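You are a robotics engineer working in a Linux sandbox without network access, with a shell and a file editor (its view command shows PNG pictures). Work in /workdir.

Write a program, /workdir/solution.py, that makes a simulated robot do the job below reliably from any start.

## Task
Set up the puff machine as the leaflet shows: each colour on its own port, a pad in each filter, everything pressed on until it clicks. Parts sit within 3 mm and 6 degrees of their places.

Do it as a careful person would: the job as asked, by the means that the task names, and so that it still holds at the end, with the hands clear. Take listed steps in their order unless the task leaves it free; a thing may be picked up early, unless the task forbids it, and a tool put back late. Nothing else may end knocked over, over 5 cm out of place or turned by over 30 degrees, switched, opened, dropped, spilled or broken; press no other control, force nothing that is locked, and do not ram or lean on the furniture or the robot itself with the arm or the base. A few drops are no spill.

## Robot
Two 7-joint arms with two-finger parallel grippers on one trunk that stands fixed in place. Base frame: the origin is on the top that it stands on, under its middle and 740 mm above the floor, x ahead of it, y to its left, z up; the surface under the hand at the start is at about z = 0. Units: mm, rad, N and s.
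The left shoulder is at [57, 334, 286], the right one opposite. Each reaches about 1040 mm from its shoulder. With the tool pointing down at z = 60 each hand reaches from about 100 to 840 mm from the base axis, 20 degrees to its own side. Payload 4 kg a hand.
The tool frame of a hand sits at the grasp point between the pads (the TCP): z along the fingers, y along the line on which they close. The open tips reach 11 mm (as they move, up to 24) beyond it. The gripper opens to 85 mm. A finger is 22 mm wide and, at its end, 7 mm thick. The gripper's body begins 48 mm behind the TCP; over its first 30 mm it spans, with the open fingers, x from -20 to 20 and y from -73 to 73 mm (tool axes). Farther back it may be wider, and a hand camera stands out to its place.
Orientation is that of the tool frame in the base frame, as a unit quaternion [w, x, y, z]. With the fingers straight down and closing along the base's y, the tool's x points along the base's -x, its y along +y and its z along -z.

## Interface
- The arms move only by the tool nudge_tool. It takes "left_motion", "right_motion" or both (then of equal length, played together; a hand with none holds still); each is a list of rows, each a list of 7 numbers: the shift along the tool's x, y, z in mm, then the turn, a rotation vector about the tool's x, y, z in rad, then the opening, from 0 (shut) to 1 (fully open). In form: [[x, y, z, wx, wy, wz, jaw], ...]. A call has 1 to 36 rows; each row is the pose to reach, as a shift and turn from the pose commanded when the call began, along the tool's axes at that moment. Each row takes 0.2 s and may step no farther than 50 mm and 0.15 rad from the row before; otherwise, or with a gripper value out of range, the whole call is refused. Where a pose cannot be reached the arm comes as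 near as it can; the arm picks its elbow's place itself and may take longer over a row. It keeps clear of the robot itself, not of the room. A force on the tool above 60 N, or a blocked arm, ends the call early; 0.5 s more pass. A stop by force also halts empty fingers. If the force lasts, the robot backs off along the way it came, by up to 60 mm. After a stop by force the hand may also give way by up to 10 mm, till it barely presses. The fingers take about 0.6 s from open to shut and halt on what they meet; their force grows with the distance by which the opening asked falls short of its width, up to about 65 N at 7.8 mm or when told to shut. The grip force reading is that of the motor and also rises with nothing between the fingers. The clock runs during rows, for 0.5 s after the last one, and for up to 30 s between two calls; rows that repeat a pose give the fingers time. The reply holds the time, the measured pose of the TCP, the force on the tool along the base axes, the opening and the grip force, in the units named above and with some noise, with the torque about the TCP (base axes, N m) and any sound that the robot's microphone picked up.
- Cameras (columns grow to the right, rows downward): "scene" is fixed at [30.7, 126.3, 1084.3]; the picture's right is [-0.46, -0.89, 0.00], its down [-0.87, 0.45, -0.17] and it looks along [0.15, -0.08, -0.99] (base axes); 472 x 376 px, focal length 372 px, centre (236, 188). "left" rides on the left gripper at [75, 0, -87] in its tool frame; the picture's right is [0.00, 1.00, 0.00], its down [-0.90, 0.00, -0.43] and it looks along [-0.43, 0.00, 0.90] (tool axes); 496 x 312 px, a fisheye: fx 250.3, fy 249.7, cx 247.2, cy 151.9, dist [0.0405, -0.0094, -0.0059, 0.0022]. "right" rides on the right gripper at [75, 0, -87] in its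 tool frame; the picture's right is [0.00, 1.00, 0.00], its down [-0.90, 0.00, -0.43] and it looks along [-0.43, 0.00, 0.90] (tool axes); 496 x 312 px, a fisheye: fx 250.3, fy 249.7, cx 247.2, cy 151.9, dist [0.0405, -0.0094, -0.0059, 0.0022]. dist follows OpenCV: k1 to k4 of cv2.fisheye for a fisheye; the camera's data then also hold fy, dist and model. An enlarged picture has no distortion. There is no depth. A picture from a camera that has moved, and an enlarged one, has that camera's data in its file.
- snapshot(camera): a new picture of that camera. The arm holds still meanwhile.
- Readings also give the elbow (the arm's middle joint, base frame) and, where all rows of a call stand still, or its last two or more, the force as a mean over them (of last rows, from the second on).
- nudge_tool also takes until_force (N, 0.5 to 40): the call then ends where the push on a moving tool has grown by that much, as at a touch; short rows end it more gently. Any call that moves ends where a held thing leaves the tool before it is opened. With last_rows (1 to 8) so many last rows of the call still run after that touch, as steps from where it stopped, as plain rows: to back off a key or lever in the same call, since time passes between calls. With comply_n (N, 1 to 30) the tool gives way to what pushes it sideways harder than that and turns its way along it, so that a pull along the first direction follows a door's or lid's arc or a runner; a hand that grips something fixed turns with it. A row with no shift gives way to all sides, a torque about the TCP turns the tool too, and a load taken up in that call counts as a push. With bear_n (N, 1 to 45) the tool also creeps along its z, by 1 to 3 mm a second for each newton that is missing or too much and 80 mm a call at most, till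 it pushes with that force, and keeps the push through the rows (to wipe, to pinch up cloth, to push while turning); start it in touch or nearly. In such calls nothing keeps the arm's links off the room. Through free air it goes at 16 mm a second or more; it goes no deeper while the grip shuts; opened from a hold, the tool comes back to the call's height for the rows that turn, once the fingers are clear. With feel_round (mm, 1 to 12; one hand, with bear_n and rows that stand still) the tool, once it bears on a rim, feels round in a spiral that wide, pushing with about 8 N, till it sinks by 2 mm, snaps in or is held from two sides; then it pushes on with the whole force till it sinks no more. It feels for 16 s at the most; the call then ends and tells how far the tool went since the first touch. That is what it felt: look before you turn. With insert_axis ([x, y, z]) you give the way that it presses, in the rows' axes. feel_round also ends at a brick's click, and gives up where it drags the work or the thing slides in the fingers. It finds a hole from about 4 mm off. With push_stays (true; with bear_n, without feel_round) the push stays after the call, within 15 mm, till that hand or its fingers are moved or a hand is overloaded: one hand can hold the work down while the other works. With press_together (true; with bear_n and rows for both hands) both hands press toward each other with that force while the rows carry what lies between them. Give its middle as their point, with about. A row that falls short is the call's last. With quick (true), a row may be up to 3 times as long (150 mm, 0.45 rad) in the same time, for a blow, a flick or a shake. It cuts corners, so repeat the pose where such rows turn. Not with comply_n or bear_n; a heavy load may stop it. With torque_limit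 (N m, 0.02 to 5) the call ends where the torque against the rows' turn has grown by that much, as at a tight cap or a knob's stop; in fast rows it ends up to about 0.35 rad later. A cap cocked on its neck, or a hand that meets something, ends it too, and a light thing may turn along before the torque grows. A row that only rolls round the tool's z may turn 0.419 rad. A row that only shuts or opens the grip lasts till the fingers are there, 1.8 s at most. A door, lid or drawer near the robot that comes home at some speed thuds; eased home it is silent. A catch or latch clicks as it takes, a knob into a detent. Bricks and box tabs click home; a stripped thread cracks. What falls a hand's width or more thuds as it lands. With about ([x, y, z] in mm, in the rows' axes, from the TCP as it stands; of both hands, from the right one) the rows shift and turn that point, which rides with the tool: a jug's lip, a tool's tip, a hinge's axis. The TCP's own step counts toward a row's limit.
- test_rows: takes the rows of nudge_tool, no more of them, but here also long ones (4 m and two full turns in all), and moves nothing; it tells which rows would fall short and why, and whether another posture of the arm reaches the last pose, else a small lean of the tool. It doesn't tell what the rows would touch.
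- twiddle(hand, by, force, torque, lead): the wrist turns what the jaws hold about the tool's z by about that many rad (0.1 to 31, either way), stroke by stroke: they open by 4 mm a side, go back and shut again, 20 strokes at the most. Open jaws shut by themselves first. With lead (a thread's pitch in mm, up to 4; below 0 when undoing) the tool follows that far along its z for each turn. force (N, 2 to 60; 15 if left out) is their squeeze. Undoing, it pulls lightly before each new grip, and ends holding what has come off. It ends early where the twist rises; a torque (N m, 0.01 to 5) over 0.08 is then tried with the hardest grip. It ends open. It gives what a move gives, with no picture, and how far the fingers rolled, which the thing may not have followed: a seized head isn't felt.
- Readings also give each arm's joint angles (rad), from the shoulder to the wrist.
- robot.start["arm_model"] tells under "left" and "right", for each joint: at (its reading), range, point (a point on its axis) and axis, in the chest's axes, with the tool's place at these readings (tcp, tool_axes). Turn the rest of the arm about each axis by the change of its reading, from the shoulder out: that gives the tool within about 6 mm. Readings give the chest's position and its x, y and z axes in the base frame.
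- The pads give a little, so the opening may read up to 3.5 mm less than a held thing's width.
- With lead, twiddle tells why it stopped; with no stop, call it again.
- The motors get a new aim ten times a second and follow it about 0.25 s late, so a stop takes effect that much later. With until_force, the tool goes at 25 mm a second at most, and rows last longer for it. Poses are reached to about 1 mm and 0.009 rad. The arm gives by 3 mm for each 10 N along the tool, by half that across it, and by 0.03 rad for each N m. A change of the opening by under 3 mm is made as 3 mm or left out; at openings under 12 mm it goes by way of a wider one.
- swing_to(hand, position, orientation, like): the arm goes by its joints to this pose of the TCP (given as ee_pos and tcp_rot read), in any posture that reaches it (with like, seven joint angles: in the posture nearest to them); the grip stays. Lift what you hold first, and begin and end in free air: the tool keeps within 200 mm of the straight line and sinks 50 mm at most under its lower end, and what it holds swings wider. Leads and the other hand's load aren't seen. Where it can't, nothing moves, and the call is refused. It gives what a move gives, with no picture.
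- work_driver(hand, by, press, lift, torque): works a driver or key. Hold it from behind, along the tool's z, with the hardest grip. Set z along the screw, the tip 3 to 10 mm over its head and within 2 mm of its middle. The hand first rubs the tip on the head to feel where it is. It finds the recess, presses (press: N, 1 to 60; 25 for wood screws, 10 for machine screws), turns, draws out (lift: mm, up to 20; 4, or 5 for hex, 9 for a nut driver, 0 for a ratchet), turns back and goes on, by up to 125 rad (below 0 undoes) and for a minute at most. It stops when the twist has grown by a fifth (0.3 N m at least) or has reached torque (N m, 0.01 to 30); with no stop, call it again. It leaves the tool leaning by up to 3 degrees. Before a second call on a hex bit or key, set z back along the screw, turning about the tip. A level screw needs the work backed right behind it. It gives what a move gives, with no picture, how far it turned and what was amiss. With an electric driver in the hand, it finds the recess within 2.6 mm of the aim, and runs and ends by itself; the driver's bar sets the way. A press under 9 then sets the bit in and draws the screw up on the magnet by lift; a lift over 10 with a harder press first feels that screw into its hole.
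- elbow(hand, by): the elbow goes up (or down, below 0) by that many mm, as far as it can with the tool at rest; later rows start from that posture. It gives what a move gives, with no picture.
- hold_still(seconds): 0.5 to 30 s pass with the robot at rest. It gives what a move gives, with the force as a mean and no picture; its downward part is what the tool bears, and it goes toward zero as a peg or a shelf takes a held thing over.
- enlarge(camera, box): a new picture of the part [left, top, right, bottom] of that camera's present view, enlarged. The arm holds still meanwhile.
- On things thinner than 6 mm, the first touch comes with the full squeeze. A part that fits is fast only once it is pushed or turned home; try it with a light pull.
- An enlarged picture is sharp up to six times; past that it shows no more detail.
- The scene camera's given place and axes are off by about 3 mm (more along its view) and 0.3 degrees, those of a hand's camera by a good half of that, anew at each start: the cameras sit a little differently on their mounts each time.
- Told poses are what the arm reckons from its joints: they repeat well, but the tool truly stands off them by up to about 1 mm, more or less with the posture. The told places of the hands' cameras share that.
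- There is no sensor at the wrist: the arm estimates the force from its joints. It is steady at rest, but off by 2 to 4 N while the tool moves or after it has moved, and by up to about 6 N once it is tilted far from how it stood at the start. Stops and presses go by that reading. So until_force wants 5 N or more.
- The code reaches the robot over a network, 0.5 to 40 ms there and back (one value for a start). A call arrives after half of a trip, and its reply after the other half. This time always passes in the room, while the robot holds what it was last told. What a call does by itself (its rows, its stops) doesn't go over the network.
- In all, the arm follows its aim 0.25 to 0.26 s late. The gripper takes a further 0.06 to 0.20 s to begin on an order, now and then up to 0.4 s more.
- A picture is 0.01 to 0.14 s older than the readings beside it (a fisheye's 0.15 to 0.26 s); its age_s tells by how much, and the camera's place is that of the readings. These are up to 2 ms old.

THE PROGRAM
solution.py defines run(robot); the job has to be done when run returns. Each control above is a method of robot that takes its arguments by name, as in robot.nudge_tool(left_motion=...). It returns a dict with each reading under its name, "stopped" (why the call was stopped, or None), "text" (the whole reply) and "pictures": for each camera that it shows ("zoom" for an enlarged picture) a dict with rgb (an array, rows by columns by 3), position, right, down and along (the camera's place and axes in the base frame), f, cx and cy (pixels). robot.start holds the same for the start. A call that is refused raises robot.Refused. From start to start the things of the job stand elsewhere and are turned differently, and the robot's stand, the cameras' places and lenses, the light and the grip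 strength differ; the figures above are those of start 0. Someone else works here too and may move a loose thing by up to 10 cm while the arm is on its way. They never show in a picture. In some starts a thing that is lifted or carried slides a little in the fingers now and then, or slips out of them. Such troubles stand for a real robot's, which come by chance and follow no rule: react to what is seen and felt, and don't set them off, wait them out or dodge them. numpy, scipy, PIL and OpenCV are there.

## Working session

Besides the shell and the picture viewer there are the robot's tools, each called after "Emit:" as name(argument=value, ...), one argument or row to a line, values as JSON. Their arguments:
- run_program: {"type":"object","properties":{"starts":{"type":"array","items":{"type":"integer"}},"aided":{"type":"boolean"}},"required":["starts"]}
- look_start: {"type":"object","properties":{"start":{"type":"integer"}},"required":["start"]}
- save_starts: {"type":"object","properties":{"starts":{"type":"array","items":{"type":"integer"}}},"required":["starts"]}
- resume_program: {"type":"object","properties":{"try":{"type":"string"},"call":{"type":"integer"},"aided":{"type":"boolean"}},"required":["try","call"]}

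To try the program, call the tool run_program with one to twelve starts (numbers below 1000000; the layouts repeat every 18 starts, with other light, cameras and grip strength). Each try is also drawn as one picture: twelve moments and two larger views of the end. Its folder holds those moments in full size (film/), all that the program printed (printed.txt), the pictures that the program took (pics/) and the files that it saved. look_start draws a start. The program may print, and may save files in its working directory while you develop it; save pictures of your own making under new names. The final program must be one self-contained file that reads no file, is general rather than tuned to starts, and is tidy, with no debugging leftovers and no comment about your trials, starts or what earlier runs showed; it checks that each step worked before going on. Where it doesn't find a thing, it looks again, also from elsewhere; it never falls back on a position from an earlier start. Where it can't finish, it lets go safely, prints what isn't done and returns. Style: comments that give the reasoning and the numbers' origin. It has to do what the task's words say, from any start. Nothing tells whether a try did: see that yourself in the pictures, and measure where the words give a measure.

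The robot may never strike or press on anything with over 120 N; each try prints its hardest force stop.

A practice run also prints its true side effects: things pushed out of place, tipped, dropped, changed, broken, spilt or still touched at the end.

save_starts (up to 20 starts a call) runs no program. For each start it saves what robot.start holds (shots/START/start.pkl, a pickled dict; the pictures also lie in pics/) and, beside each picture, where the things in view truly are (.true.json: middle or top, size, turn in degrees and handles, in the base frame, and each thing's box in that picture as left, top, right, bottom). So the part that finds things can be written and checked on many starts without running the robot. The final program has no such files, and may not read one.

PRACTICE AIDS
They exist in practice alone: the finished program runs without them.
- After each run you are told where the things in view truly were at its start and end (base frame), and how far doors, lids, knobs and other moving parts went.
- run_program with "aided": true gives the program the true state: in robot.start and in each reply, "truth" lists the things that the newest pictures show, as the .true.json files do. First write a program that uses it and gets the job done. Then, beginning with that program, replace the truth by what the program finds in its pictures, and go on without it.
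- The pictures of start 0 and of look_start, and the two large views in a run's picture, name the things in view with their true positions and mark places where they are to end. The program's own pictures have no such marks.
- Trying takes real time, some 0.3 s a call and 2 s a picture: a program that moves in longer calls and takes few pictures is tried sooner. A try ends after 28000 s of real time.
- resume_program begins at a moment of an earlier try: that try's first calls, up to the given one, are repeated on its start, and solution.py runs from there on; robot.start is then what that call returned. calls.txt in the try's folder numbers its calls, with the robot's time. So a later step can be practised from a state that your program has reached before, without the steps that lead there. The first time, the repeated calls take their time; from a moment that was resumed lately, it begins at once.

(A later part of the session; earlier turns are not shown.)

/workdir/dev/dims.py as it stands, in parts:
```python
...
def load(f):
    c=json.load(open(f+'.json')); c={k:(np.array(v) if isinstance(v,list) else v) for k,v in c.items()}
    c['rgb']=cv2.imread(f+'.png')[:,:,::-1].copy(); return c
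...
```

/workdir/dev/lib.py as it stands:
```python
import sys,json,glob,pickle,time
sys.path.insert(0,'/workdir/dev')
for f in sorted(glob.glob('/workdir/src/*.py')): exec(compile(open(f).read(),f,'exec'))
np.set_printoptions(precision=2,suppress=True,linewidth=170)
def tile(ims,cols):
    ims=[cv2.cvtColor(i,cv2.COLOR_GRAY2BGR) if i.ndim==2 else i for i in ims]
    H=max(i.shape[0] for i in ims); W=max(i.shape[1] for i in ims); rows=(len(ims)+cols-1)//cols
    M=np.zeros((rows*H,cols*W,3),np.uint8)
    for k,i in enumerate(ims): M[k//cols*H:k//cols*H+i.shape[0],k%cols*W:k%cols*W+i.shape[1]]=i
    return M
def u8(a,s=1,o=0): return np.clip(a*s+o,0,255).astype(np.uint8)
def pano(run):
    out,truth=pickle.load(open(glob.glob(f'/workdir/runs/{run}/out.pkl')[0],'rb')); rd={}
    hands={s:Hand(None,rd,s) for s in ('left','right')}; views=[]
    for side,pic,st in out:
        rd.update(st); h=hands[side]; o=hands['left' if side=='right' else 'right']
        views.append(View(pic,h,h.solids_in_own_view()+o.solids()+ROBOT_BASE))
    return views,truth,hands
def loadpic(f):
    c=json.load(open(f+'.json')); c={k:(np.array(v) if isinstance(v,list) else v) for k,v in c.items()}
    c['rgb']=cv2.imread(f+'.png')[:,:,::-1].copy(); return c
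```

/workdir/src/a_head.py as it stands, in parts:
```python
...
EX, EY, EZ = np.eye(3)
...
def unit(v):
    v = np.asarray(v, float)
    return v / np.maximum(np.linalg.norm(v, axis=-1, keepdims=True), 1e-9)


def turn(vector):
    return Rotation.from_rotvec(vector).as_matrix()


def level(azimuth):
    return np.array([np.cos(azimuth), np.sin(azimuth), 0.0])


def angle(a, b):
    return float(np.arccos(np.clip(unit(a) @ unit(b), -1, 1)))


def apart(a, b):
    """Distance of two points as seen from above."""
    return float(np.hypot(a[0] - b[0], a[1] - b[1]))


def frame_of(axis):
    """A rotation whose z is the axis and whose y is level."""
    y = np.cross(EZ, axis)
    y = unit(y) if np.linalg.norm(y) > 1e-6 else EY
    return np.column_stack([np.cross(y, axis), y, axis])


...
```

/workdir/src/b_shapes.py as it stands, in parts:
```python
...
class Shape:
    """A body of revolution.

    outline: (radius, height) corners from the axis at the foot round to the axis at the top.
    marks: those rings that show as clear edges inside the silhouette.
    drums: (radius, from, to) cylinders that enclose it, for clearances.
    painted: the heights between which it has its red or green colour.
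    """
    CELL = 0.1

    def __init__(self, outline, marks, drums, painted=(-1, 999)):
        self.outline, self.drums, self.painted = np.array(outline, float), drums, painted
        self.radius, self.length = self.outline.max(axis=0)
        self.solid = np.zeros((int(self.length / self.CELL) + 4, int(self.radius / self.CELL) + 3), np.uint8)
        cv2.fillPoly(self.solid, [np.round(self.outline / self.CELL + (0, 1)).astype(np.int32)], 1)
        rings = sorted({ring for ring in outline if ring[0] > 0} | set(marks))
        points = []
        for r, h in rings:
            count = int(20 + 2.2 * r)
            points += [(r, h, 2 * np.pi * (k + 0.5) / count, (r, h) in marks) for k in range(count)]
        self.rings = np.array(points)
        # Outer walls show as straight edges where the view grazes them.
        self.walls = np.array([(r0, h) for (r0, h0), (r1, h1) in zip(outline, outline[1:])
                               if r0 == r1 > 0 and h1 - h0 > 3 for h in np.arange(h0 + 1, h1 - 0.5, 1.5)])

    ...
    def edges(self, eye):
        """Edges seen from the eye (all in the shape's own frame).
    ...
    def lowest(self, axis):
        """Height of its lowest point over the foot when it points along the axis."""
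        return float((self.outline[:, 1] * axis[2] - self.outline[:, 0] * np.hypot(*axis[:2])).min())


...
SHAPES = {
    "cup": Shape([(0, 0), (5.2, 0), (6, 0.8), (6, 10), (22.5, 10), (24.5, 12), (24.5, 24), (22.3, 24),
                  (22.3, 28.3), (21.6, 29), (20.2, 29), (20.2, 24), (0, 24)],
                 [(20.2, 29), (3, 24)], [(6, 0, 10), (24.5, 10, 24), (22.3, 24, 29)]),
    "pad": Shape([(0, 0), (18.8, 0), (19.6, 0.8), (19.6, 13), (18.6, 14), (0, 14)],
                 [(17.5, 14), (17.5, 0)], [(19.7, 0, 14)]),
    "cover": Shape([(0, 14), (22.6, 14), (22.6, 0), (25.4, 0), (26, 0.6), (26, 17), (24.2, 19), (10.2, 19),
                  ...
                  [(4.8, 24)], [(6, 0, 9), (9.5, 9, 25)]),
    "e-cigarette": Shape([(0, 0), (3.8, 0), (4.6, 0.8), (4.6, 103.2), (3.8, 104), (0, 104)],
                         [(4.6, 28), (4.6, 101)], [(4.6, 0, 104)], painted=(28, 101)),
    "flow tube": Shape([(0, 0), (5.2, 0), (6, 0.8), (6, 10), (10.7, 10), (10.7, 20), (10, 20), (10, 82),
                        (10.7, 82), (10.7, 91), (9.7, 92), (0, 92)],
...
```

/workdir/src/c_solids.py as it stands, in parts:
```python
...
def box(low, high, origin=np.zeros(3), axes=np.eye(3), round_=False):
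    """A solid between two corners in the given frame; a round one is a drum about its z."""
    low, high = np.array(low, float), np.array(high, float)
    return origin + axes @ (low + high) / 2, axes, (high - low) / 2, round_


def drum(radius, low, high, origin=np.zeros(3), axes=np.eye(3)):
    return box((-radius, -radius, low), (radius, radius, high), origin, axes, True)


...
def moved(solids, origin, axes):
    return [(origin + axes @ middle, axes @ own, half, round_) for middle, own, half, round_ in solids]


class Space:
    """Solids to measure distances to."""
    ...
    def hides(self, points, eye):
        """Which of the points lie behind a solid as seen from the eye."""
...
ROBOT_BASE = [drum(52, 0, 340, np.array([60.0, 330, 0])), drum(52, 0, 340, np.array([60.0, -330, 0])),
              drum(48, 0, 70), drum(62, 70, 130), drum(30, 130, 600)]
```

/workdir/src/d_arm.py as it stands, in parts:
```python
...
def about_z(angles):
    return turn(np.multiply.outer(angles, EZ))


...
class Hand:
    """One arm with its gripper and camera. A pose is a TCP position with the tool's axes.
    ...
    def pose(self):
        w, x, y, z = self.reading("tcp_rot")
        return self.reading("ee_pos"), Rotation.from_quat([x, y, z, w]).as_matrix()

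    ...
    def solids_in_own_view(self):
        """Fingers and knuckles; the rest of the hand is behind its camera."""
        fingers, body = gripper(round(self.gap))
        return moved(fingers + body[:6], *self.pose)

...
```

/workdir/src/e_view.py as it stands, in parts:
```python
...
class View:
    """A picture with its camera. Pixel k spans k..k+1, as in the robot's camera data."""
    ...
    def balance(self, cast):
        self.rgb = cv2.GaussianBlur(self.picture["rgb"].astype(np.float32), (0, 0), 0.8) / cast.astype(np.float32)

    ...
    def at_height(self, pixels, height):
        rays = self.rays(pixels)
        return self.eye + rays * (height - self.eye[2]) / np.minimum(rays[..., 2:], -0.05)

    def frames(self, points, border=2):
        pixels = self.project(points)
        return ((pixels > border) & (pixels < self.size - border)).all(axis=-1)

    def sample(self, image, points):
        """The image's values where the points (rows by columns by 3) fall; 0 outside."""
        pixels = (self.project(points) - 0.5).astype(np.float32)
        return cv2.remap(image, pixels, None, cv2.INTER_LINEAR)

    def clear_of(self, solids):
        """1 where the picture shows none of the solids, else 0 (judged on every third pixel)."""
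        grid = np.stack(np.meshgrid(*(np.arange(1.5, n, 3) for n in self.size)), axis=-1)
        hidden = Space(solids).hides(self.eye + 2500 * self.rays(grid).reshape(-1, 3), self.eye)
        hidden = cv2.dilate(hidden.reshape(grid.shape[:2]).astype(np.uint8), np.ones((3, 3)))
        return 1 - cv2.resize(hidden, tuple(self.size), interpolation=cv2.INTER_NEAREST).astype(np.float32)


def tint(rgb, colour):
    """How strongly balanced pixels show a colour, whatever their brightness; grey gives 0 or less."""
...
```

View /workdir/dev/a.png

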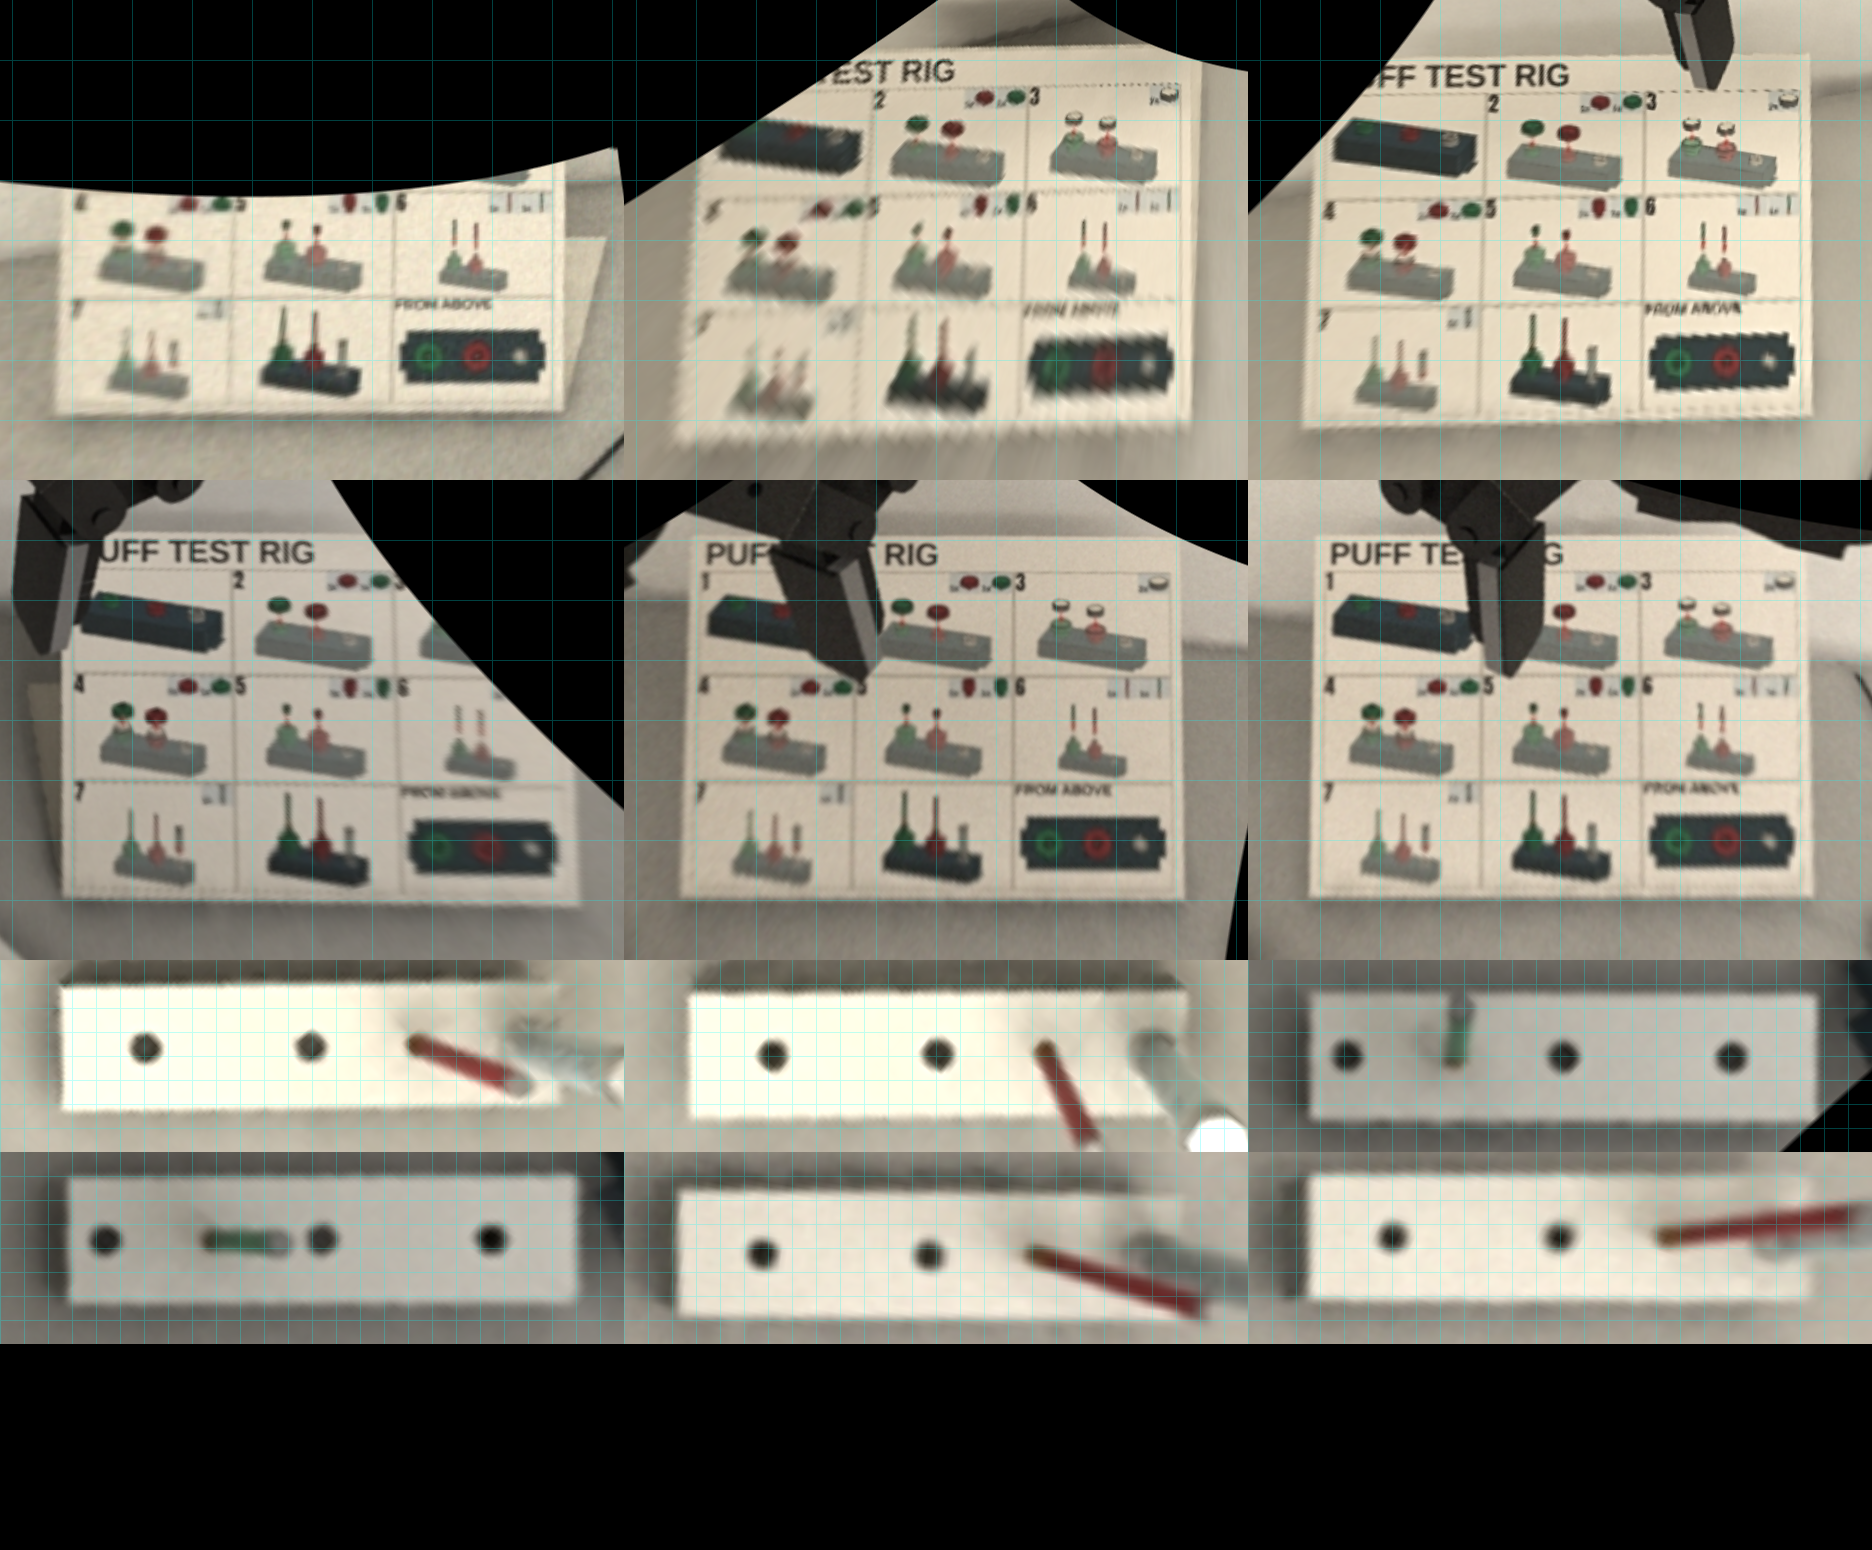

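```bash
cd /workdir && python - <<'E'
s=open('src/e_view.py').read()
s=s.replace('''    def clear_of(self, solids):''','''    @functools.cached_property
    def free(self):
        return self.clear_of(self.robot_solids)

    def clear_of(self, solids):''')
s+='''

def lightness(rgb, window):
    """Log of how much whiter each pixel is than most of the window round it."""
    grey = rgb.min(axis=2)
    ground = cv2.medianBlur(np.clip(grey, 0, 255).astype(np.uint8), window)
    return np.log((grey + 4) / (ground + np.float32(4)))
'''
open('src/e_view.py','w').write(s)
E
cat > src/f_fixtures.py <<'E'


# ---------------------------------------------------------------- machine, blocks and leaflet

MACHINE = np.array([117.5, 45, 42])         # half length, half width, height
BLOCK = np.array([105, 26, 24])
BLOCK_HOLES = (-90, -70, -45, 0, 45, 70, 90)    # four of these, by which way round it lies
# The leaflet is an A3 board that leans back by 30 degrees; its frame sits at its lower edge.
BOARD = np.array([210, 297])
BOARD_AXES = np.column_stack([EX, (0, 0.5, 0.866), (0, -0.866, 0.5)])


class Fixture:
    """A large thing that stays on the table."""

    def __init__(self, kind, place):
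        self.kind, self.origin, self.axes = kind, np.r_[place[:2], 0], about_z(place[2])

    def solids(self):
        if self.kind == "machine":          # with the tabs that it is screwed down by
            local = [box(MACHINE * (-1, -1, 0), MACHINE), box((-MACHINE[0] - 11, -30, 0), (MACHINE[0] + 11, 30, 7))]
        elif self.kind == "block":
            local = [box(BLOCK * (-1, -1, 0), BLOCK)]
        else:                               # some spare room: it is placed less exactly
            local = [box((-216, 0, -12), (216, 303, 6), axes=BOARD_AXES), box((-216, 80, 0), (216, 200, 130))]
        return moved(local, self.origin, self.axes)


def table_grid(cell):
    """Points of the table's plane as far as the arms reach, x down the rows."""
    x, y = np.meshgrid(np.arange(-100, 1150, cell), np.arange(-900, 900, cell), indexing="ij")
    return np.dstack([x, y, 0 * x])


def mosaic(views, images, points, masks=None):
    """The mean of what the views show at the points; near views count most."""
    total, weight = 0, 1e-9
    for k, (view, image) in enumerate(zip(views, images)):
        seen = view.sample(view.free if masks is None else masks[k], points) > 0.99
        seen = seen * 300 / np.linalg.norm(points - view.eye, axis=-1)
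        total, weight = total + seen ** 2 * view.sample(image, points), weight + seen ** 2
    return (total / weight).astype(np.float32)


def rim(half_x, half_y, grown, spacing):
    """Points round a rectangle, pushed outward by grown; their order doesn't depend on that."""
    xs, ys = (np.linspace(-half + 4, half - 4, int(2 * half / spacing) + 1) for half in (half_x, half_y))
    return np.array([(x, side * (half_y + grown), 0) for x in xs for side in (-1, 1)]
                    + [(side * (half_x + grown), y, 0) for y in ys for side in (-1, 1)])


def face(half_x, half_y, spacing):
    return np.array([(x, y, 0) for x in np.arange(-half_x + 4, half_x - 3, spacing)
                     for y in np.arange(-half_y + 4, half_y - 3, spacing)])


def scan(views, images, inside, outside, yaws, cell, masks=None):
    """For each yaw and table cell: how much more the images show inside a pattern than outside."""
    grid = table_grid(cell)
    points = np.vstack([inside, outside])
    weights = np.r_[np.full(len(inside), 1 / len(inside)), np.full(len(outside), -1 / len(outside))]
    reach = int(np.hypot(points[:, 0], points[:, 1]).max() / cell) + 2
    scores = np.zeros((len(yaws), *grid.shape[:2]), np.float32)
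    heights = points[:, 2].round()
    for height in np.unique(heights):
        layer = mosaic(views, images, grid + height * EZ, masks)
        for k, yaw in enumerate(yaws):
            kernel = np.zeros((2 * reach + 1, 2 * reach + 1), np.float32)
            cells = np.round(points[heights == height] @ about_z(yaw).T / cell).astype(int) + reach
            np.add.at(kernel, (cells[:, 0], cells[:, 1]), weights[heights == height])
            scores[k] += cv2.filter2D(layer, -1, kernel, borderType=cv2.BORDER_CONSTANT)
    return scores, grid


def best_place(scores, grid, yaws):
    k, row, column = np.unravel_index(scores.argmax(), scores.shape)
    return np.r_[grid[row, column, :2], yaws[k]], float(scores.max())


def settle_outline(views, images, place, outline, widths, most):
    """Shifts and turns a place till the images step down across its outline, ever more sharply.

    outline(grown) gives its points; a step counts up to most. Returns the place and the mean step.
    """
    steps = np.array(list(itertools.product((0, -0.5, 0.5, -1, 1), repeat=3)))
    for width in widths:
        pairs = np.array([outline(-width), outline(width)])
        tried = place + steps * width * (1, 1, 1 / np.hypot(pairs[..., 0], pairs[..., 1]).max())
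        inner, outer = (points @ np.swapaxes(about_z(tried[:, 2]), 1, 2) + tried[:, None] * (1, 1, 0)
                        for points in pairs)
        total, count = 0, 1e-9
        for view, image in zip(views, images):
            seen = np.minimum(view.sample(view.free, inner), view.sample(view.free, outer)).min(axis=0) > 0.99
            step = np.clip(view.sample(image, inner) - view.sample(image, outer), -most / 4, most)
            total, count = total + (step * seen).sum(axis=1), count + seen.sum()
        place = tried[np.argmax(total)]
    return place, float(np.max(total) / count)


def find_machine(views):
    """The slate-blue box and its three ports by colour, or None."""
    blue = [np.clip(tint(view.rgb, "blue"), 0, 0.2) for view in views]
    yaws, top = np.radians(np.arange(0, 180, 4)), MACHINE[2] * EZ
    scores, grid = scan(views, blue, face(*MACHINE[:2], 5) + top, rim(*MACHINE[:2], 20, 5) + top, yaws, 5)
    place, score = best_place(scores, grid, yaws)
    if score < 0.05:
        return None
    place, _ = settle_outline(views, blue, place, lambda grown: rim(*MACHINE[:2], grown, 8) + top, (8, 5, 3), 0.2)
    machine = Fixture("machine", place)
    tops = machine.origin + (np.mgrid[-110:110:1.0, -35:35:1.0, 55:56].reshape(3, 220, 70).T @ machine.axes.T)
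    ring = cv2.circle(np.zeros((33, 33), np.float32), (16, 16), 11, 1, 8)
    ports = {}
    for colour in ("red", "green", "white"):
        images = [lightness(view.rgb, 31) if colour == "white" else tint(view.rgb, colour) for view in views]
        shown = cv2.filter2D(mosaic(views, images, tops), -1, ring / ring.sum(), borderType=cv2.BORDER_CONSTANT)
        if shown.max() < 0.1:
            return None
        ports[colour] = tops[np.unravel_index(shown.argmax(), shown.shape)] * (1, 1, 0) + top
    return machine, ports


def find_leaflet(views, machine):
    """The one large slanted face that is full of print, or None."""
    greys = [view.rgb.mean(axis=2) + 5 for view in views]
    paper = [cv2.morphologyEx(grey, cv2.MORPH_CLOSE, np.ones((15, 15))) for grey in greys]
    ink = [np.clip(1 - grey / blank - 0.08, 0, 0.25) for grey, blank in zip(greys, paper)]
    masks = [view.clear_of(view.robot_solids + machine.solids()) for view in views]

    def on_board(points):
        points = (points + BOARD[1] / 2 * EY) @ BOARD_AXES.T
        return np.column_stack([points[:, :2], np.maximum(points[:, 2], 0)])

    def outline(grown, spacing=14):
        return on_board(rim(BOARD[0], BOARD[1] / 2, grown, spacing))

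    inside = on_board(face(BOARD[0], BOARD[1] / 2, 36))
    inside = np.vstack([inside, inside + 12 * EX, inside + 24 * EX])
    yaws = np.radians(np.arange(0, 360, 6))
    scores, grid = scan(views, ink, inside, np.vstack([outline(25, 36), outline(50, 36)]), yaws, 10, masks)
    for k, yaw in enumerate(yaws):      # it is there to be read: its face is toward the machine
        scores[k][(machine.origin - grid) @ about_z(yaw)[:, 1] > -50] = 0
    place, score = best_place(scores, grid, yaws)
    if score < 0.015:
        return None
    place, _ = settle_outline(views, [np.log(blank) for blank in paper], place, outline,
                              (24, 24, 16, 16, 10, 6, 4, 3), 0.2)
    return Fixture("leaflet", place)


def block_outline(grown):
    return rim(*BLOCK[:2], grown, 6) + BLOCK[2] * EZ


def find_blocks(views, others):
    """Long pale tops, at most two."""
    solids = [solid for other in others for solid in other.solids()]
    masks = [view.clear_of(view.robot_solids + solids) for view in views]
    pale = [np.clip(lightness(view.rgb, 71), -0.05, 0.25) for view in views]
    yaws = np.radians(np.arange(0, 180, 4))
    scores, grid = scan(views, pale, face(*BLOCK[:2], 4) + BLOCK[2] * EZ, block_outline(12), yaws, 4, masks)
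    blocks = []
    for _ in range(6):
        place, score = best_place(scores, grid, yaws)
        if score < 0.08 or len(blocks) == 2:
            break
        place, step = settle_outline(views, [np.log(view.rgb.min(axis=2) + 4) for view in views], place,
                                     block_outline, (6, 4, 3, 2), 0.3)
        print("block", score, step)
        block = Fixture("block", place)
        scores[:, (np.abs((grid - block.origin) @ block.axes)[..., :2] < BLOCK[:2] + (70, 25)).all(axis=-1)] = 0
        if step > 0.1:
            blocks.append(block)
    return blocks
E
cat >> dev/lib.py <<'E'
def cast_of(views):
    px=np.vstack([v.picture['rgb'][(v.free>0)&(v.picture['rgb'].min(2)>40)][::7] for v in views]).astype(float); return np.median(px/px.mean(1,keepdims=True),0)
def wb(views):
    for h in {v.hand for v in views}:
        vs=[v for v in views if v.hand is h]; h.colour_cast=cast_of(vs)
        for v in vs: v.balance(h.colour_cast)
def start_views(s):
    d=pickle.load(open(f'/workdir/shots/{s}/start.pkl','rb')); hands={k:Hand(None,d,k) for k in ('left','right')}; views=[]
    for k,h in hands.items():
        o=hands['left' if k=='right' else 'right']; views.append(View(d['pictures'][k],h,h.solids_in_own_view()+o.solids()+ROBOT_BASE))
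    T={}
    for f in glob.glob(f'/workdir/shots/{s}/pics/*.true.json'):
        for t in json.load(open(f))['things']: T[(t['name'],tuple(t['centre']))]=t
    return views,list(T.values()),hands
E
cat > dev/t3.py <<'E'
exec(open('dev/lib.py').read())
for run in ['011_start2','011_start13']+list(range(0,18,2)):
    views,truth,hands=pano(run) if isinstance(run,str) else start_views(run); wb(views); t=time.time()
    m=find_machine(views)
    if m is None: print(run,'no machine'); m=(Fixture('machine',[300,0,1.57]),{})
    else: print(run,m[0].origin,np.degrees(np.arctan2(m[0].axes[1,0],m[0].axes[0,0])),{k:(v-m[0].origin)@m[0].axes for k,v in m[1].items()})
    L=find_leaflet(views,m[0]); T=[t for t in truth if 'leaflet' in t['name']][0]
    if L: print('  leaflet',(np.r_[T['centre'][:2],0]-L.origin)@L.axes,np.degrees(np.arctan2(L.axes[1,0],L.axes[0,0]))-T['yaw'])
    if isinstance(run,str):
      for B in find_blocks(views,[m[0]]+[L]*(L is not None)):
        T=min([t for t in truth if 'block' in t['name']],key=lambda t:apart(t['centre'],B.origin)); print('  block',(np.r_[T['centre'][:2],0]-B.origin)@B.axes,(np.degrees(np.arctan2(B.axes[1,0],B.axes[0,0]))-T['yaw']+90)%180-90)
      print(time.time()-t)
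E
python dev/t3.py
```

```text
011_start2 [545.  34.   0.] -0.4336323119176869 {'red': array([-7.,  0., 42.]), 'green': array([77., -1., 42.]), 'white': array([-81.,  -1.,  42.])}
  leaflet [ 0.73 96.69  0.  ] 0.7018805792868363
block 0.22960570454597473 0.19871340042463048
block 0.2048976719379425 0.18424315111813214
  block [0.19 1.57 0.  ] 0.5189871353069861
  block [592.09 165.15   0.  ] -30.938964067646793
6.486446380615234
011_start13 [ 317.5 -200.5    0. ] 90.26412536204205 {'red': array([-7.,  1., 42.]), 'green': array([77.,  1., 42.]), 'white': array([-84.,   3.,  42.])}
  leaflet [ 1.34 94.37  0.  ] -0.020557464080596333
block 0.26395711302757263 0.24826088557128254
block 0.21276052296161652 0.1680859966898415
  block [1.31 0.73 0.  ] -0.005515666055941892
  block [-2.45 -0.69  0.  ] -0.48101286469301385
6.5174009799957275
0 [316.5 103.5   0. ] 90.26412536204205 {'red': array([-7.,  0., 42.]), 'green': array([77., -0., 42.]), 'white': array([-84.,   1.,  42.])}
  leaflet [ 4.05 90.92  0.  ] -0.5042895770694713
2 [545.   31.5   0. ] 0.0 {'red': array([-9.,  0., 42.]), 'green': array([76.,  2., 42.]), 'white': array([-82.,   1.,  42.])}
  leaflet [ -5.81 128.21   0.  ] -36.43462327367479
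4 [315.  105.5   0. ] 90.26412536204205 {'red': array([-12.,   0.,  42.]), 'green': array([75., -0., 42.]), 'white': array([-88.,   1.,  42.])}
  leaflet [ 1.94 95.03  0.  ] -0.021508786592747242
6 [315. 100.   0.] 90.26412536204205 {'red': array([-6.,  1., 42.]), 'green': array([74.,  2., 42.]), 'white': array([-84.,   1.,  42.])}
  leaflet [-108.54  200.98    0.  ] -1.0108286454905056
8 no machine
  leaflet [-3.47 98.11  0.  ] 0.2481485342619294
10 [315.   54.5   0. ] 89.73587463795795 {'red': array([-10.,  -1.,  42.]), 'green': array([74., -1., 42.]), 'white': array([-85.,  -1.,  42.])}
  leaflet [ 1.97 93.75  0.  ] -0.14654937991717532
12 [319.    2.5   0. ] 90.98577491244276 {'red': array([-8., -2., 42.]), 'green': array([75., -0., 42.]), 'white': array([-83.,   4.,  42.])}
  leaflet [ 0.35 95.03  0.  ] -0.29716809820099854
14 [317.5 -44.    0. ] 90.26412536204205 {'red': array([-9., -2., 42.]), 'green': array([74.,  1., 42.]), 'white': array([-83.,   2.,  42.])}
  leaflet [ 1.72 95.03  0.  ] 0.22996046116590207
16 no machine
  leaflet [-205.92   51.47    0.  ] -244.9280759912616
```

```bash
cd /workdir && python - <<'E'
s=open('src/b_shapes.py').read()
s=s.replace('''    painted: the heights between which it has its red or green colour.
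''','''    painted: the cylinders that have its red, green or white colour, if not all do.
''').replace('painted=(-1, 999)):','painted=None):').replace('''        self.outline, self.drums, self.painted = np.array(outline, float), drums, painted
''','''        self.outline, self.drums, self.painted = np.array(outline, float), drums, painted or drums
''').replace('painted=(28, 101)','painted=[(4.6, 28, 101)]').replace('''[(19.7, 0, 14)]),''','''[(19.7, 0, 14)], painted=[(17.5, 13.9, 14)]),''')
open('src/b_shapes.py','w').write(s)
E
cat > src/g_parts.py <<'E'


# ---------------------------------------------------------------- finding and measuring the parts

class Thing:
    """A part or port at a pose. quality tells how well it matched its last picture, 0 to 1."""

    def __init__(self, kind, colour, foot, axis=EZ):
        self.kind, self.colour, self.shape = kind, colour, SHAPES[kind]
        self.foot, self.axis = np.array(foot, float), unit(axis)
        self.quality = 0.0

    def __str__(self):
        return self.kind if self.kind in ("pad", "flow tube") else f"{self.colour} {self.kind}"

    @property
    def middle(self):
        return self.at(self.shape.length / 2)

    @property
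    def bottom(self):
        return self.foot[2] + self.shape.lowest(self.axis)

    @property
    def tilt(self):
        return angle(self.axis, EZ)

    def at(self, height):
        return self.foot + height * self.axis

    def put(self, foot, axis):
        other = Thing(self.kind, self.colour, foot, axis)
        other.quality = self.quality
        return other

    def carried(self, position, axes):
        """From the tool frame into the base frame."""
        return self.put(position + axes @ self.foot, axes @ self.axis)

    def in_tool(self, position, axes):
        return self.put((self.foot - position) @ axes, self.axis @ axes)

    def solids(self, grown=0.0):
        return [drum(r + grown, low - grown, high + grown, self.foot, frame_of(self.axis))
                for r, low, high in self.shape.drums]

    def hulls(self, drums):
        """For each of the drums, points round both its ends."""
        circle = np.array([level(a) for a in np.arange(24) * np.pi / 12]) @ frame_of(self.axis).T
        return [np.vstack([self.at(low) + r * circle, self.at(high) + r * circle]) for r, low, high in drums]


def paint(outlines, size):
    """A mask of the convex hulls of lists of pixel positions."""
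    mask = np.zeros(size[::-1], np.uint8)
    for pixels in outlines:
        corners = np.round((np.clip(pixels, -3000, 3000) - 0.5) * 8).astype(np.int32)
        cv2.fillConvexPoly(mask, cv2.convexHull(corners), 1, shift=3)
    return mask


def find_edges(thing, view, reach, blockers):
    """Looks for the thing's edges within reach (mm) of where its pose puts them.

    Returns the points in view, the way across each edge, how far that way the picture has it,
    how sure that is (0 to 1) and which points are on the silhouette.
    """
    axes = frame_of(thing.axis)
    local, across, outer = thing.shape.edges((view.eye - thing.foot) @ axes)
    points, across = thing.foot + local @ axes.T, across @ axes.T
    seen = view.frames(points - reach * across) & view.frames(points + reach * across)
    # Starting a little toward the eye, so that what it stands on or in doesn't hide it.
    lifted = points + 1.5 * unit(view.eye - points)
    for side in (-0.7, 0.7):
        seen &= ~blockers.hides(lifted + side * across, view.eye)
    local, points, across, outer = local[seen], points[seen], across[seen], outer[seen]
    if len(points) == 0:
        return points, across, np.zeros(0), np.zeros(0), outer
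    pixel = np.linalg.norm(thing.middle - view.eye) / view.f[0]
    blur = max(0.14, 0.1 * reach, 0.6 * pixel)
    offsets = np.linspace(-1, 1, 61) * (reach + 2.5 * blur)
    cell = offsets[1] - offsets[0]
    profiles = view.sample(view.rgb, points[:, None] + offsets[:, None] * across[:, None])
    slope = ndimage.gaussian_filter1d(profiles, blur / cell, axis=1, order=1) / cell
    # Scaled to the share of the brightness by which a sharp step would change it.
    scale = 2.5 * np.hypot(blur, 1.3 * pixel)
    strength = scale * np.linalg.norm(slope, axis=2) / (np.linalg.norm(profiles, axis=2).mean(axis=1)[:, None] + 25)
    if thing.colour != "white":
        # On the silhouette its own colour has to end; shadows and other things' edges don't do that.
        low, high = thing.shape.painted[0][1], thing.shape.painted[-1][2]
        own = outer & (local[:, 2] >= low) & (local[:, 2] <= high)
        ending = -scale * ndimage.gaussian_filter1d(tint(profiles, thing.colour), 2 * blur / cell, axis=1, order=1) / cell
        strength[own] = (0.5 * np.minimum(strength, 0.5) * (0.4 + np.clip(ending / 0.08, 0, 1.6))
                         + np.maximum(ending, 0) * (reach > 1.5))[own]
    inner = strength[:, 1:-1]
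    peaks = (inner > strength[:, :-2]) & (inner >= strength[:, 2:]) & (np.abs(offsets[1:-1]) <= reach)
    k = 1 + (peaks * inner / (1 + (offsets[1:-1] / reach) ** 2)).argmax(axis=1)
    before, peak, after = (strength[np.arange(len(k)), k + d] for d in (-1, 0, 1))
    shift = offsets[k] + cell * np.clip(0.5 * (after - before) / np.maximum(2 * peak - before - after, 1e-6), -1, 1)
    return points, across, shift, peaks.any(axis=1) * np.clip((peak - 0.02) / 0.07, 0, 1), outer


def fit(thing, view, blockers, reaches=(3, 2, 1.3, 0.9, 0.7), loose=(15, 15, 15), wobble=0.3, floor=None):
    """The pose near the given one whose edges lie on those of the picture.

    loose (mm, along the base axes) and wobble (rad) tell how well the given pose is known;
    floor is the height that its lowest point rests on.
    """
    first = thing
    for reach in reaches:
        points, across, shift, sure, outer = find_edges(thing, view, reach, blockers)
        if sure.sum() < 8:
            return first.put(first.foot, first.axis).rated(0.0)
        middle, pivots = thing.middle, frame_of(thing.axis)[:, :2]
        rows = np.column_stack([across, np.cross(points - middle, across) @ pivots])
        known_rows = np.diag(1 / np.r_[loose, wobble, wobble])
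        known = known_rows @ np.r_[first.middle - middle, np.cross(thing.axis, first.axis) @ pivots]
        if floor is not None:
            rise = [(thing.shape.lowest(turn(0.02 * p) @ thing.axis) - thing.shape.lowest(turn(-0.02 * p) @ thing.axis))
                    / 0.04 - thing.shape.length / 2 * np.cross(p, thing.axis)[2] for p in pivots.T]
            known_rows = np.vstack([known_rows, np.r_[EZ, rise] / 0.1])
            known = np.r_[known, (floor - thing.bottom) / 0.1]
        change = np.zeros(5)
        for spread in (0.8, 0.4, 0.3, 0.25):
            # Edge points are good to some 0.2 mm, but neighbours err alike: ten count as one.
            weight = sure / (1 + ((shift - rows @ change) / (spread * reach)) ** 2) ** 2 / (10 * 0.2 ** 2)
            change = np.linalg.solve(rows.T @ (weight[:, None] * rows) + known_rows.T @ known_rows,
                                     rows.T @ (weight * shift) + known_rows.T @ known)
        axis = turn(pivots @ change[3:]) @ thing.axis
        thing = thing.put(middle + change[:3] - axis * thing.shape.length / 2, axis)
    close = 0.3 + 0.5 * np.linalg.norm(thing.middle - view.eye) / view.f[0]
    matched = sure / (1 + ((shift - rows @ change) / close) ** 4)
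    return thing.rated(matched.sum() / (len(matched) + 6))


# The tilts (degrees) in which each kind can come to rest, and how high its lowest point is then:
# e-cigarettes and the tube stand in a block's holes.
RESTS = {
    "cup": ((0, 0), (17, 0), (35, 0), (163, 0), (180, 0)),
    "cover": ((0, 0), (17, 0), (35, 0), (90, 0), (148, 0), (180, 0)),
    "seal": ((0, 0), (65, 0), (90, 0), (115, 0), (180, 0)),
    "e-cigarette": ((0, 4), (90, 0)),
    "pad": ((0, 0), (22, 0), (90, 0)),
    "flow tube": ((0, 12), (90, 0)),
}
KINDS = {"red": ("cup", "cover", "seal", "e-cigarette"), "green": ("cup", "cover", "seal", "e-cigarette"),
         "white": ("pad", "flow tube")}


class Patch:
    """A picture round one spot, redrawn square to the line of sight at 1 mm to the pixel."""
    SIZE = 240

    def __init__(self, view, spot):
        self.view, self.spot = view, spot
        self.axes, self.distance = frame_of(unit(spot - view.eye)), np.linalg.norm(spot - view.eye)
        self.points = self.point(np.dstack(np.meshgrid(*[np.arange(self.SIZE) + 0.5] * 2)))
        self.framed = view.frames(self.points)
        self.rgb = view.sample(view.rgb, self.points)

    def point(self, pixels):
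        return self.spot + (pixels - self.SIZE / 2) @ self.axes[:, :2].T

    def project(self, points):
        local = (points - self.view.eye) @ self.axes
        return local[..., :2] / local[..., 2:] * self.distance + self.SIZE / 2

    def silhouette(self, thing, drums=None):
        return paint([self.project(hull) for hull in thing.hulls(drums or thing.shape.painted)], (self.SIZE,) * 2)

    def behind(self, solids):
        """Where the solids hide the spot's height."""
        way = self.points[::2, ::2].reshape(-1, 3) - self.view.eye
        ends = self.view.eye + way * (self.spot[2] - self.view.eye[2]) / np.minimum(way[:, 2:], -1)
        hidden = Space(solids).hides(ends, self.view.eye).reshape(self.SIZE // 2, -1).astype(np.uint8)
        return cv2.dilate(cv2.resize(hidden, (self.SIZE,) * 2), np.ones((5, 5))) > 0

    def shows(self, colour, table):
        """0 to 1: how surely each pixel has the colour. table marks pixels that may be bare table."""
        if colour != "white":
            return np.clip((tint(self.rgb, colour) - 0.1) / 0.1, 0, 1) * self.framed
        grey = self.rgb.min(axis=2)
        bare = grey[table & (grey > 0.8 * self.rgb.max(axis=2))]
        ground = np.percentile(bare, 60) if len(bare) else 255
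        return np.clip((grey / (ground + 1) - 1.06) / 0.08, 0, 1) * self.framed


def guesses(patch, evidence, colour, kinds, leeway):
    """Slides each kind's silhouette in each resting pose over the evidence; gives the best few."""
    found = []
    for kind in kinds:
        shape = SHAPES[kind]
        centre = (shape.painted[0][1] + shape.painted[-1][2]) / 2
        for tilt, floor in RESTS[kind]:
            tried = []
            for heading in np.radians(np.arange(0, 360, 12) if tilt % 180 else [0]):
                axis = np.cos(np.radians(tilt)) * EZ + np.sin(np.radians(tilt)) * level(heading)
                height = floor - shape.lowest(axis) + centre * axis[2]
                seen_at = patch.view.at_height(patch.view.project(patch.spot), height)
                mask = patch.silhouette(Thing(kind, colour, seen_at - centre * axis, axis))
                x, y, w, h = cv2.boundingRect(mask)
                x0, y0 = max(x - leeway, 0), max(y - leeway, 0)
                scores = cv2.matchTemplate(evidence[y0:y + h + leeway, x0:x + w + leeway],
                                           mask[y:y + h, x:x + w].astype(np.float32), cv2.TM_CCORR)
                _, score, _, (dx, dy) = cv2.minMaxLoc(scores)
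                pixel = patch.view.project(patch.point(np.array([x0 + dx - x, y0 + dy - y]) + patch.SIZE / 2))
                tried.append((score, Thing(kind, colour, patch.view.at_height(pixel, height) - centre * axis, axis)))
            tried.sort(key=lambda pair: -pair[0])
            # A silhouette often looks alike from two sides; the edges will tell.
            found += tried[:1] + [pair for pair in tried if angle(pair[1].axis, tried[0][1].axis) > 0.5][:1]
    most = max(score for score, _ in found)
    return [thing for score, thing in sorted(found, key=lambda pair: -pair[0]) if score > max(0.7 * most, 40)][:14]


def recognise(view, spot, colour, kinds, known, blocking, leeway=30):
    """What of the colour lies at the spot besides the known things, as a fitted Thing, or None.

    blocking: the solids of robot and fixtures.
    """
    patch = Patch(view, spot)
    solids = blocking + [solid for thing in known for solid in thing.solids()]
    hidden = patch.behind(solids)
    shown = patch.shows(colour, patch.framed & ~hidden)
    if colour == "white":
        shown[hidden] = 0
    for thing in known:
        if thing.colour == colour and apart(thing.middle, spot) < 250:
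            shown[cv2.dilate(patch.silhouette(thing), np.ones((3, 3))) > 0] = 0
    evidence = np.where(hidden | ~patch.framed, shown, 2.5 * shown - 1.5).astype(np.float32)
    blockers, best, best_score = Space(solids), None, 0.0
    for guess in guesses(patch, evidence, colour, kinds, leeway):
        thing = fit(guess, view, blockers, loose=(15, 15, 6))
        inside = patch.silhouette(thing) > 0
        score = max(evidence[inside].sum(), 0) ** 0.5 * thing.quality
        if DEBUG: print("   ", guess, round(np.degrees(guess.tilt)), round(np.degrees(thing.tilt)), thing.middle.round(1), round(thing.bottom, 1), round(thing.quality, 2), round(evidence[inside].sum()), round(score, 1))
        if score > best_score and thing.quality > 0.35 and thing.bottom > -8:
            best, best_score = thing, score
    return best
DEBUG = False
E
python - <<'E'
s=open('/workdir/src/g_parts.py').read()
s=s.replace('''    def carried(self,''','''    def rated(self, quality):
        self.quality = float(quality)
        return self

    def carried(self,''')
open('/workdir/src/g_parts.py','w').write(s)
E
cat >> dev/lib.py <<'E'
def overlay(view,things,blockers=None,sc=1):
    im=view.picture['rgb'][:,:,::-1].copy(); im=u8(255*(im/255.)**0.75)
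    for th in things:
        P,M,s,sure,outer=find_edges(th,view,0.7,blockers or Space(ROBOT_BASE[:1]))
        for u,w,o,d in zip(view.project(P),sure,outer,s):
            cv2.circle(im,(int(u[0]),int(u[1])),1,((0,255,255) if o else (255,255,0)) if w>0.5 and abs(d)<0.4 else (255,0,255),-1)
    return im
E
cat > dev/t4.py <<'E'
exec(open('dev/lib.py').read())
DEBUG=True
h=Hand(None,{},'right'); h.camera_error=np.r_[-2.8,0,0,0,0,0]; h.colour_cast=np.array([1.0,1,1])
d=pickle.load(open('runs/003_start0/out.pkl','rb')) if 0 else None
ims=[]
mach=Fixture('machine',[315,99,np.pi/2]); blk=Fixture('block',[410,-134,np.radians(-94)])
for f,spot,col in [('003_start0/pics/009',(214,-291),'red'),('003_start0/pics/014',(214,-291),'red'),('003_start0/pics/020',(419,-344),'green'),('003_start0/pics/026',(419,-344),'green'),('003_start0/pics/031',(345,-349),'white'),('003_start0/pics/037',(345,-349),'white'),('005_start0/pics/036',(155,64),'red'),('005_start0/pics/042',(146,-19),'green'),('005_start0/pics/048',(214,-291),'red')]:
    v=View(loadpic('runs/'+f+'_zoom'),h,ROBOT_BASE); print(f,v.eye,v.at_height(v.size/2,14))
    t=time.time(); th=recognise(v,np.r_[spot,14.],col,KINDS[col],[],ROBOT_BASE+mach.solids()+blk.solids()); print('=>',th,time.time()-t)
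    ims.append(overlay(v,[th] if th else []))
cv2.imwrite('dev/a.png',tile(ims,3))
E
python dev/t4.py | cut -c1-100 | awk '/^    /{n++; if(n>4) next} !/^    /{n=0} {print}'
```

```text
003_start0/pics/009 [ 141.6 -292.9  242.6] [ 212.46 -294.2    14.  ]
    red cup 35 33 [ 214.4 -291.    19.9] 3.8 0.62 2088 28.3
    red cup 35 26 [ 215.8 -289.1   16.1] 0.8 0.58 2040 26.4
    red cup 17 5 [ 212.6 -290.3   19.8] 4.9 0.77 2080 35.3
    red cup 163 155 [ 211.2 -290.8   26.9] 4.5 0.81 2046 36.7
=> red cup 0.9516654014587402
003_start0/pics/014 [ 133.4 -293.4  264.2] [ 211.37 -294.64   14.  ]
    red cup 35 29 [ 213.7 -289.3   21. ] 5.8 0.56 2046 25.5
    red cup 17 11 [ 214.5 -291.8   16.1] 0.9 0.73 2008 32.6
    red cup 35 29 [ 213.5 -291.5   21.6] 6.4 0.55 2026 24.9
    red cup 163 157 [ 210.9 -290.5   28.1] 6.2 0.81 2045 36.5
=> red cup 0.6300654411315918
003_start0/pics/020 [ 345.41 -346.1   163.9 ] [ 416.97 -347.49   14.  ]
    green seal 115 92 [ 419.3 -343.7   12.7] 2.8 0.92 348 17.2
    green seal 90 90 [ 419.4 -343.7   12.5] 2.9 0.93 344 17.2
    green seal 65 90 [ 419.4 -343.7   12.5] 3.0 0.93 348 17.4
    green seal 65 63 [ 423.8 -341.3   10.8] 0.1 0.48 337 8.8
=> green seal 0.33568286895751953
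003_start0/pics/026 [ 268.  -346.4  218.3] [ 411.72 -347.51   14.  ]
    green seal 115 94 [ 417.  -343.7   11.9] 1.7 0.92 346 17.1
    green seal 90 91 [ 417.7 -343.7   10.9] 1.2 0.94 352 17.5
    green seal 65 88 [ 418.4 -343.6   10. ] 0.4 0.93 359 17.7
    green seal 65 67 [ 423.3 -340.7    9.2] -1.0 0.47 347 8.8
=> green seal 0.49575042724609375
003_start0/pics/031 [ 272.21 -351.4   160.  ] [ 341.28 -351.88   14.  ]
    pad 0 5 [ 348.7 -349.    -0.9] -9.6 0.39 837 11.4
    pad 22 4 [ 342.6 -349.    10.5] 2.2 0.66 884 19.7
    pad 22 5 [ 344.5 -350.2    7.5] -1.2 0.58 864 16.9
=> pad 0.26160597801208496
003_start0/pics/037 [ 214.3 -351.2  235.4] [ 337.   -352.04   14.  ]
    pad 0 4 [ 341.  -348.4   11.1] 2.9 0.75 835 21.7
    pad 22 4 [ 340.9 -348.6   11.3] 3.0 0.72 827 20.7
    pad 22 4 [ 340.6 -348.4   11.7] 3.4 0.74 832 21.5
=> pad 0.21562719345092773
005_start0/pics/036 [235.2   79.37 185.99] [154.55  66.85  14.  ]
    red cover 0 1 [156.5  65.2  18.9] 4.1 0.83 2114 38.1
    red cup 35 35 [159.   66.5  20.7] 4.0 0.45 2236 21.5
    red cup 35 40 [161.2  64.9  23.3] 5.4 0.46 2155 21.5
    red cup 163 165 [163.9  66.6  29.3] 9.6 0.71 2113 32.5
=> red cover 0.9159166812896729
005_start0/pics/042 [333.64 -46.24  77.3 ] [143.23 -15.71  14.  ]
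    green cup 180 180 [161.3 -20.7  19.6] 5.0 0.57 1232 20.1
    green cup 0 4 [161.4 -20.6  10.4] -4.4 0.49 1046 15.8
    green cover 0 0 [150.4 -19.   16. ] 1.5 0.92 1190 31.7
    green cup 35 44 [167.6 -21.5  10.6] -8.3 0.38 1031 12.1
=> green cover 0.9527533054351807
005_start0/pics/048 [ 401.24 -317.13   78.31] [ 213.01 -287.9    14.  ]
    red cup 17 26 [ 217.3 -290.7   15.4] 0.1 0.53 1177 18.3
    red cup 0 2 [ 216.2 -290.7   15.7] 1.0 0.57 1118 19.0
    red cup 35 39 [ 219.5 -290.7   16.8] -1.0 0.47 923 14.4
    red cup 180 179 [ 201.6 -288.1   20.2] 5.3 0.37 1092 12.2
=> red cup 0.7548000812530518
```

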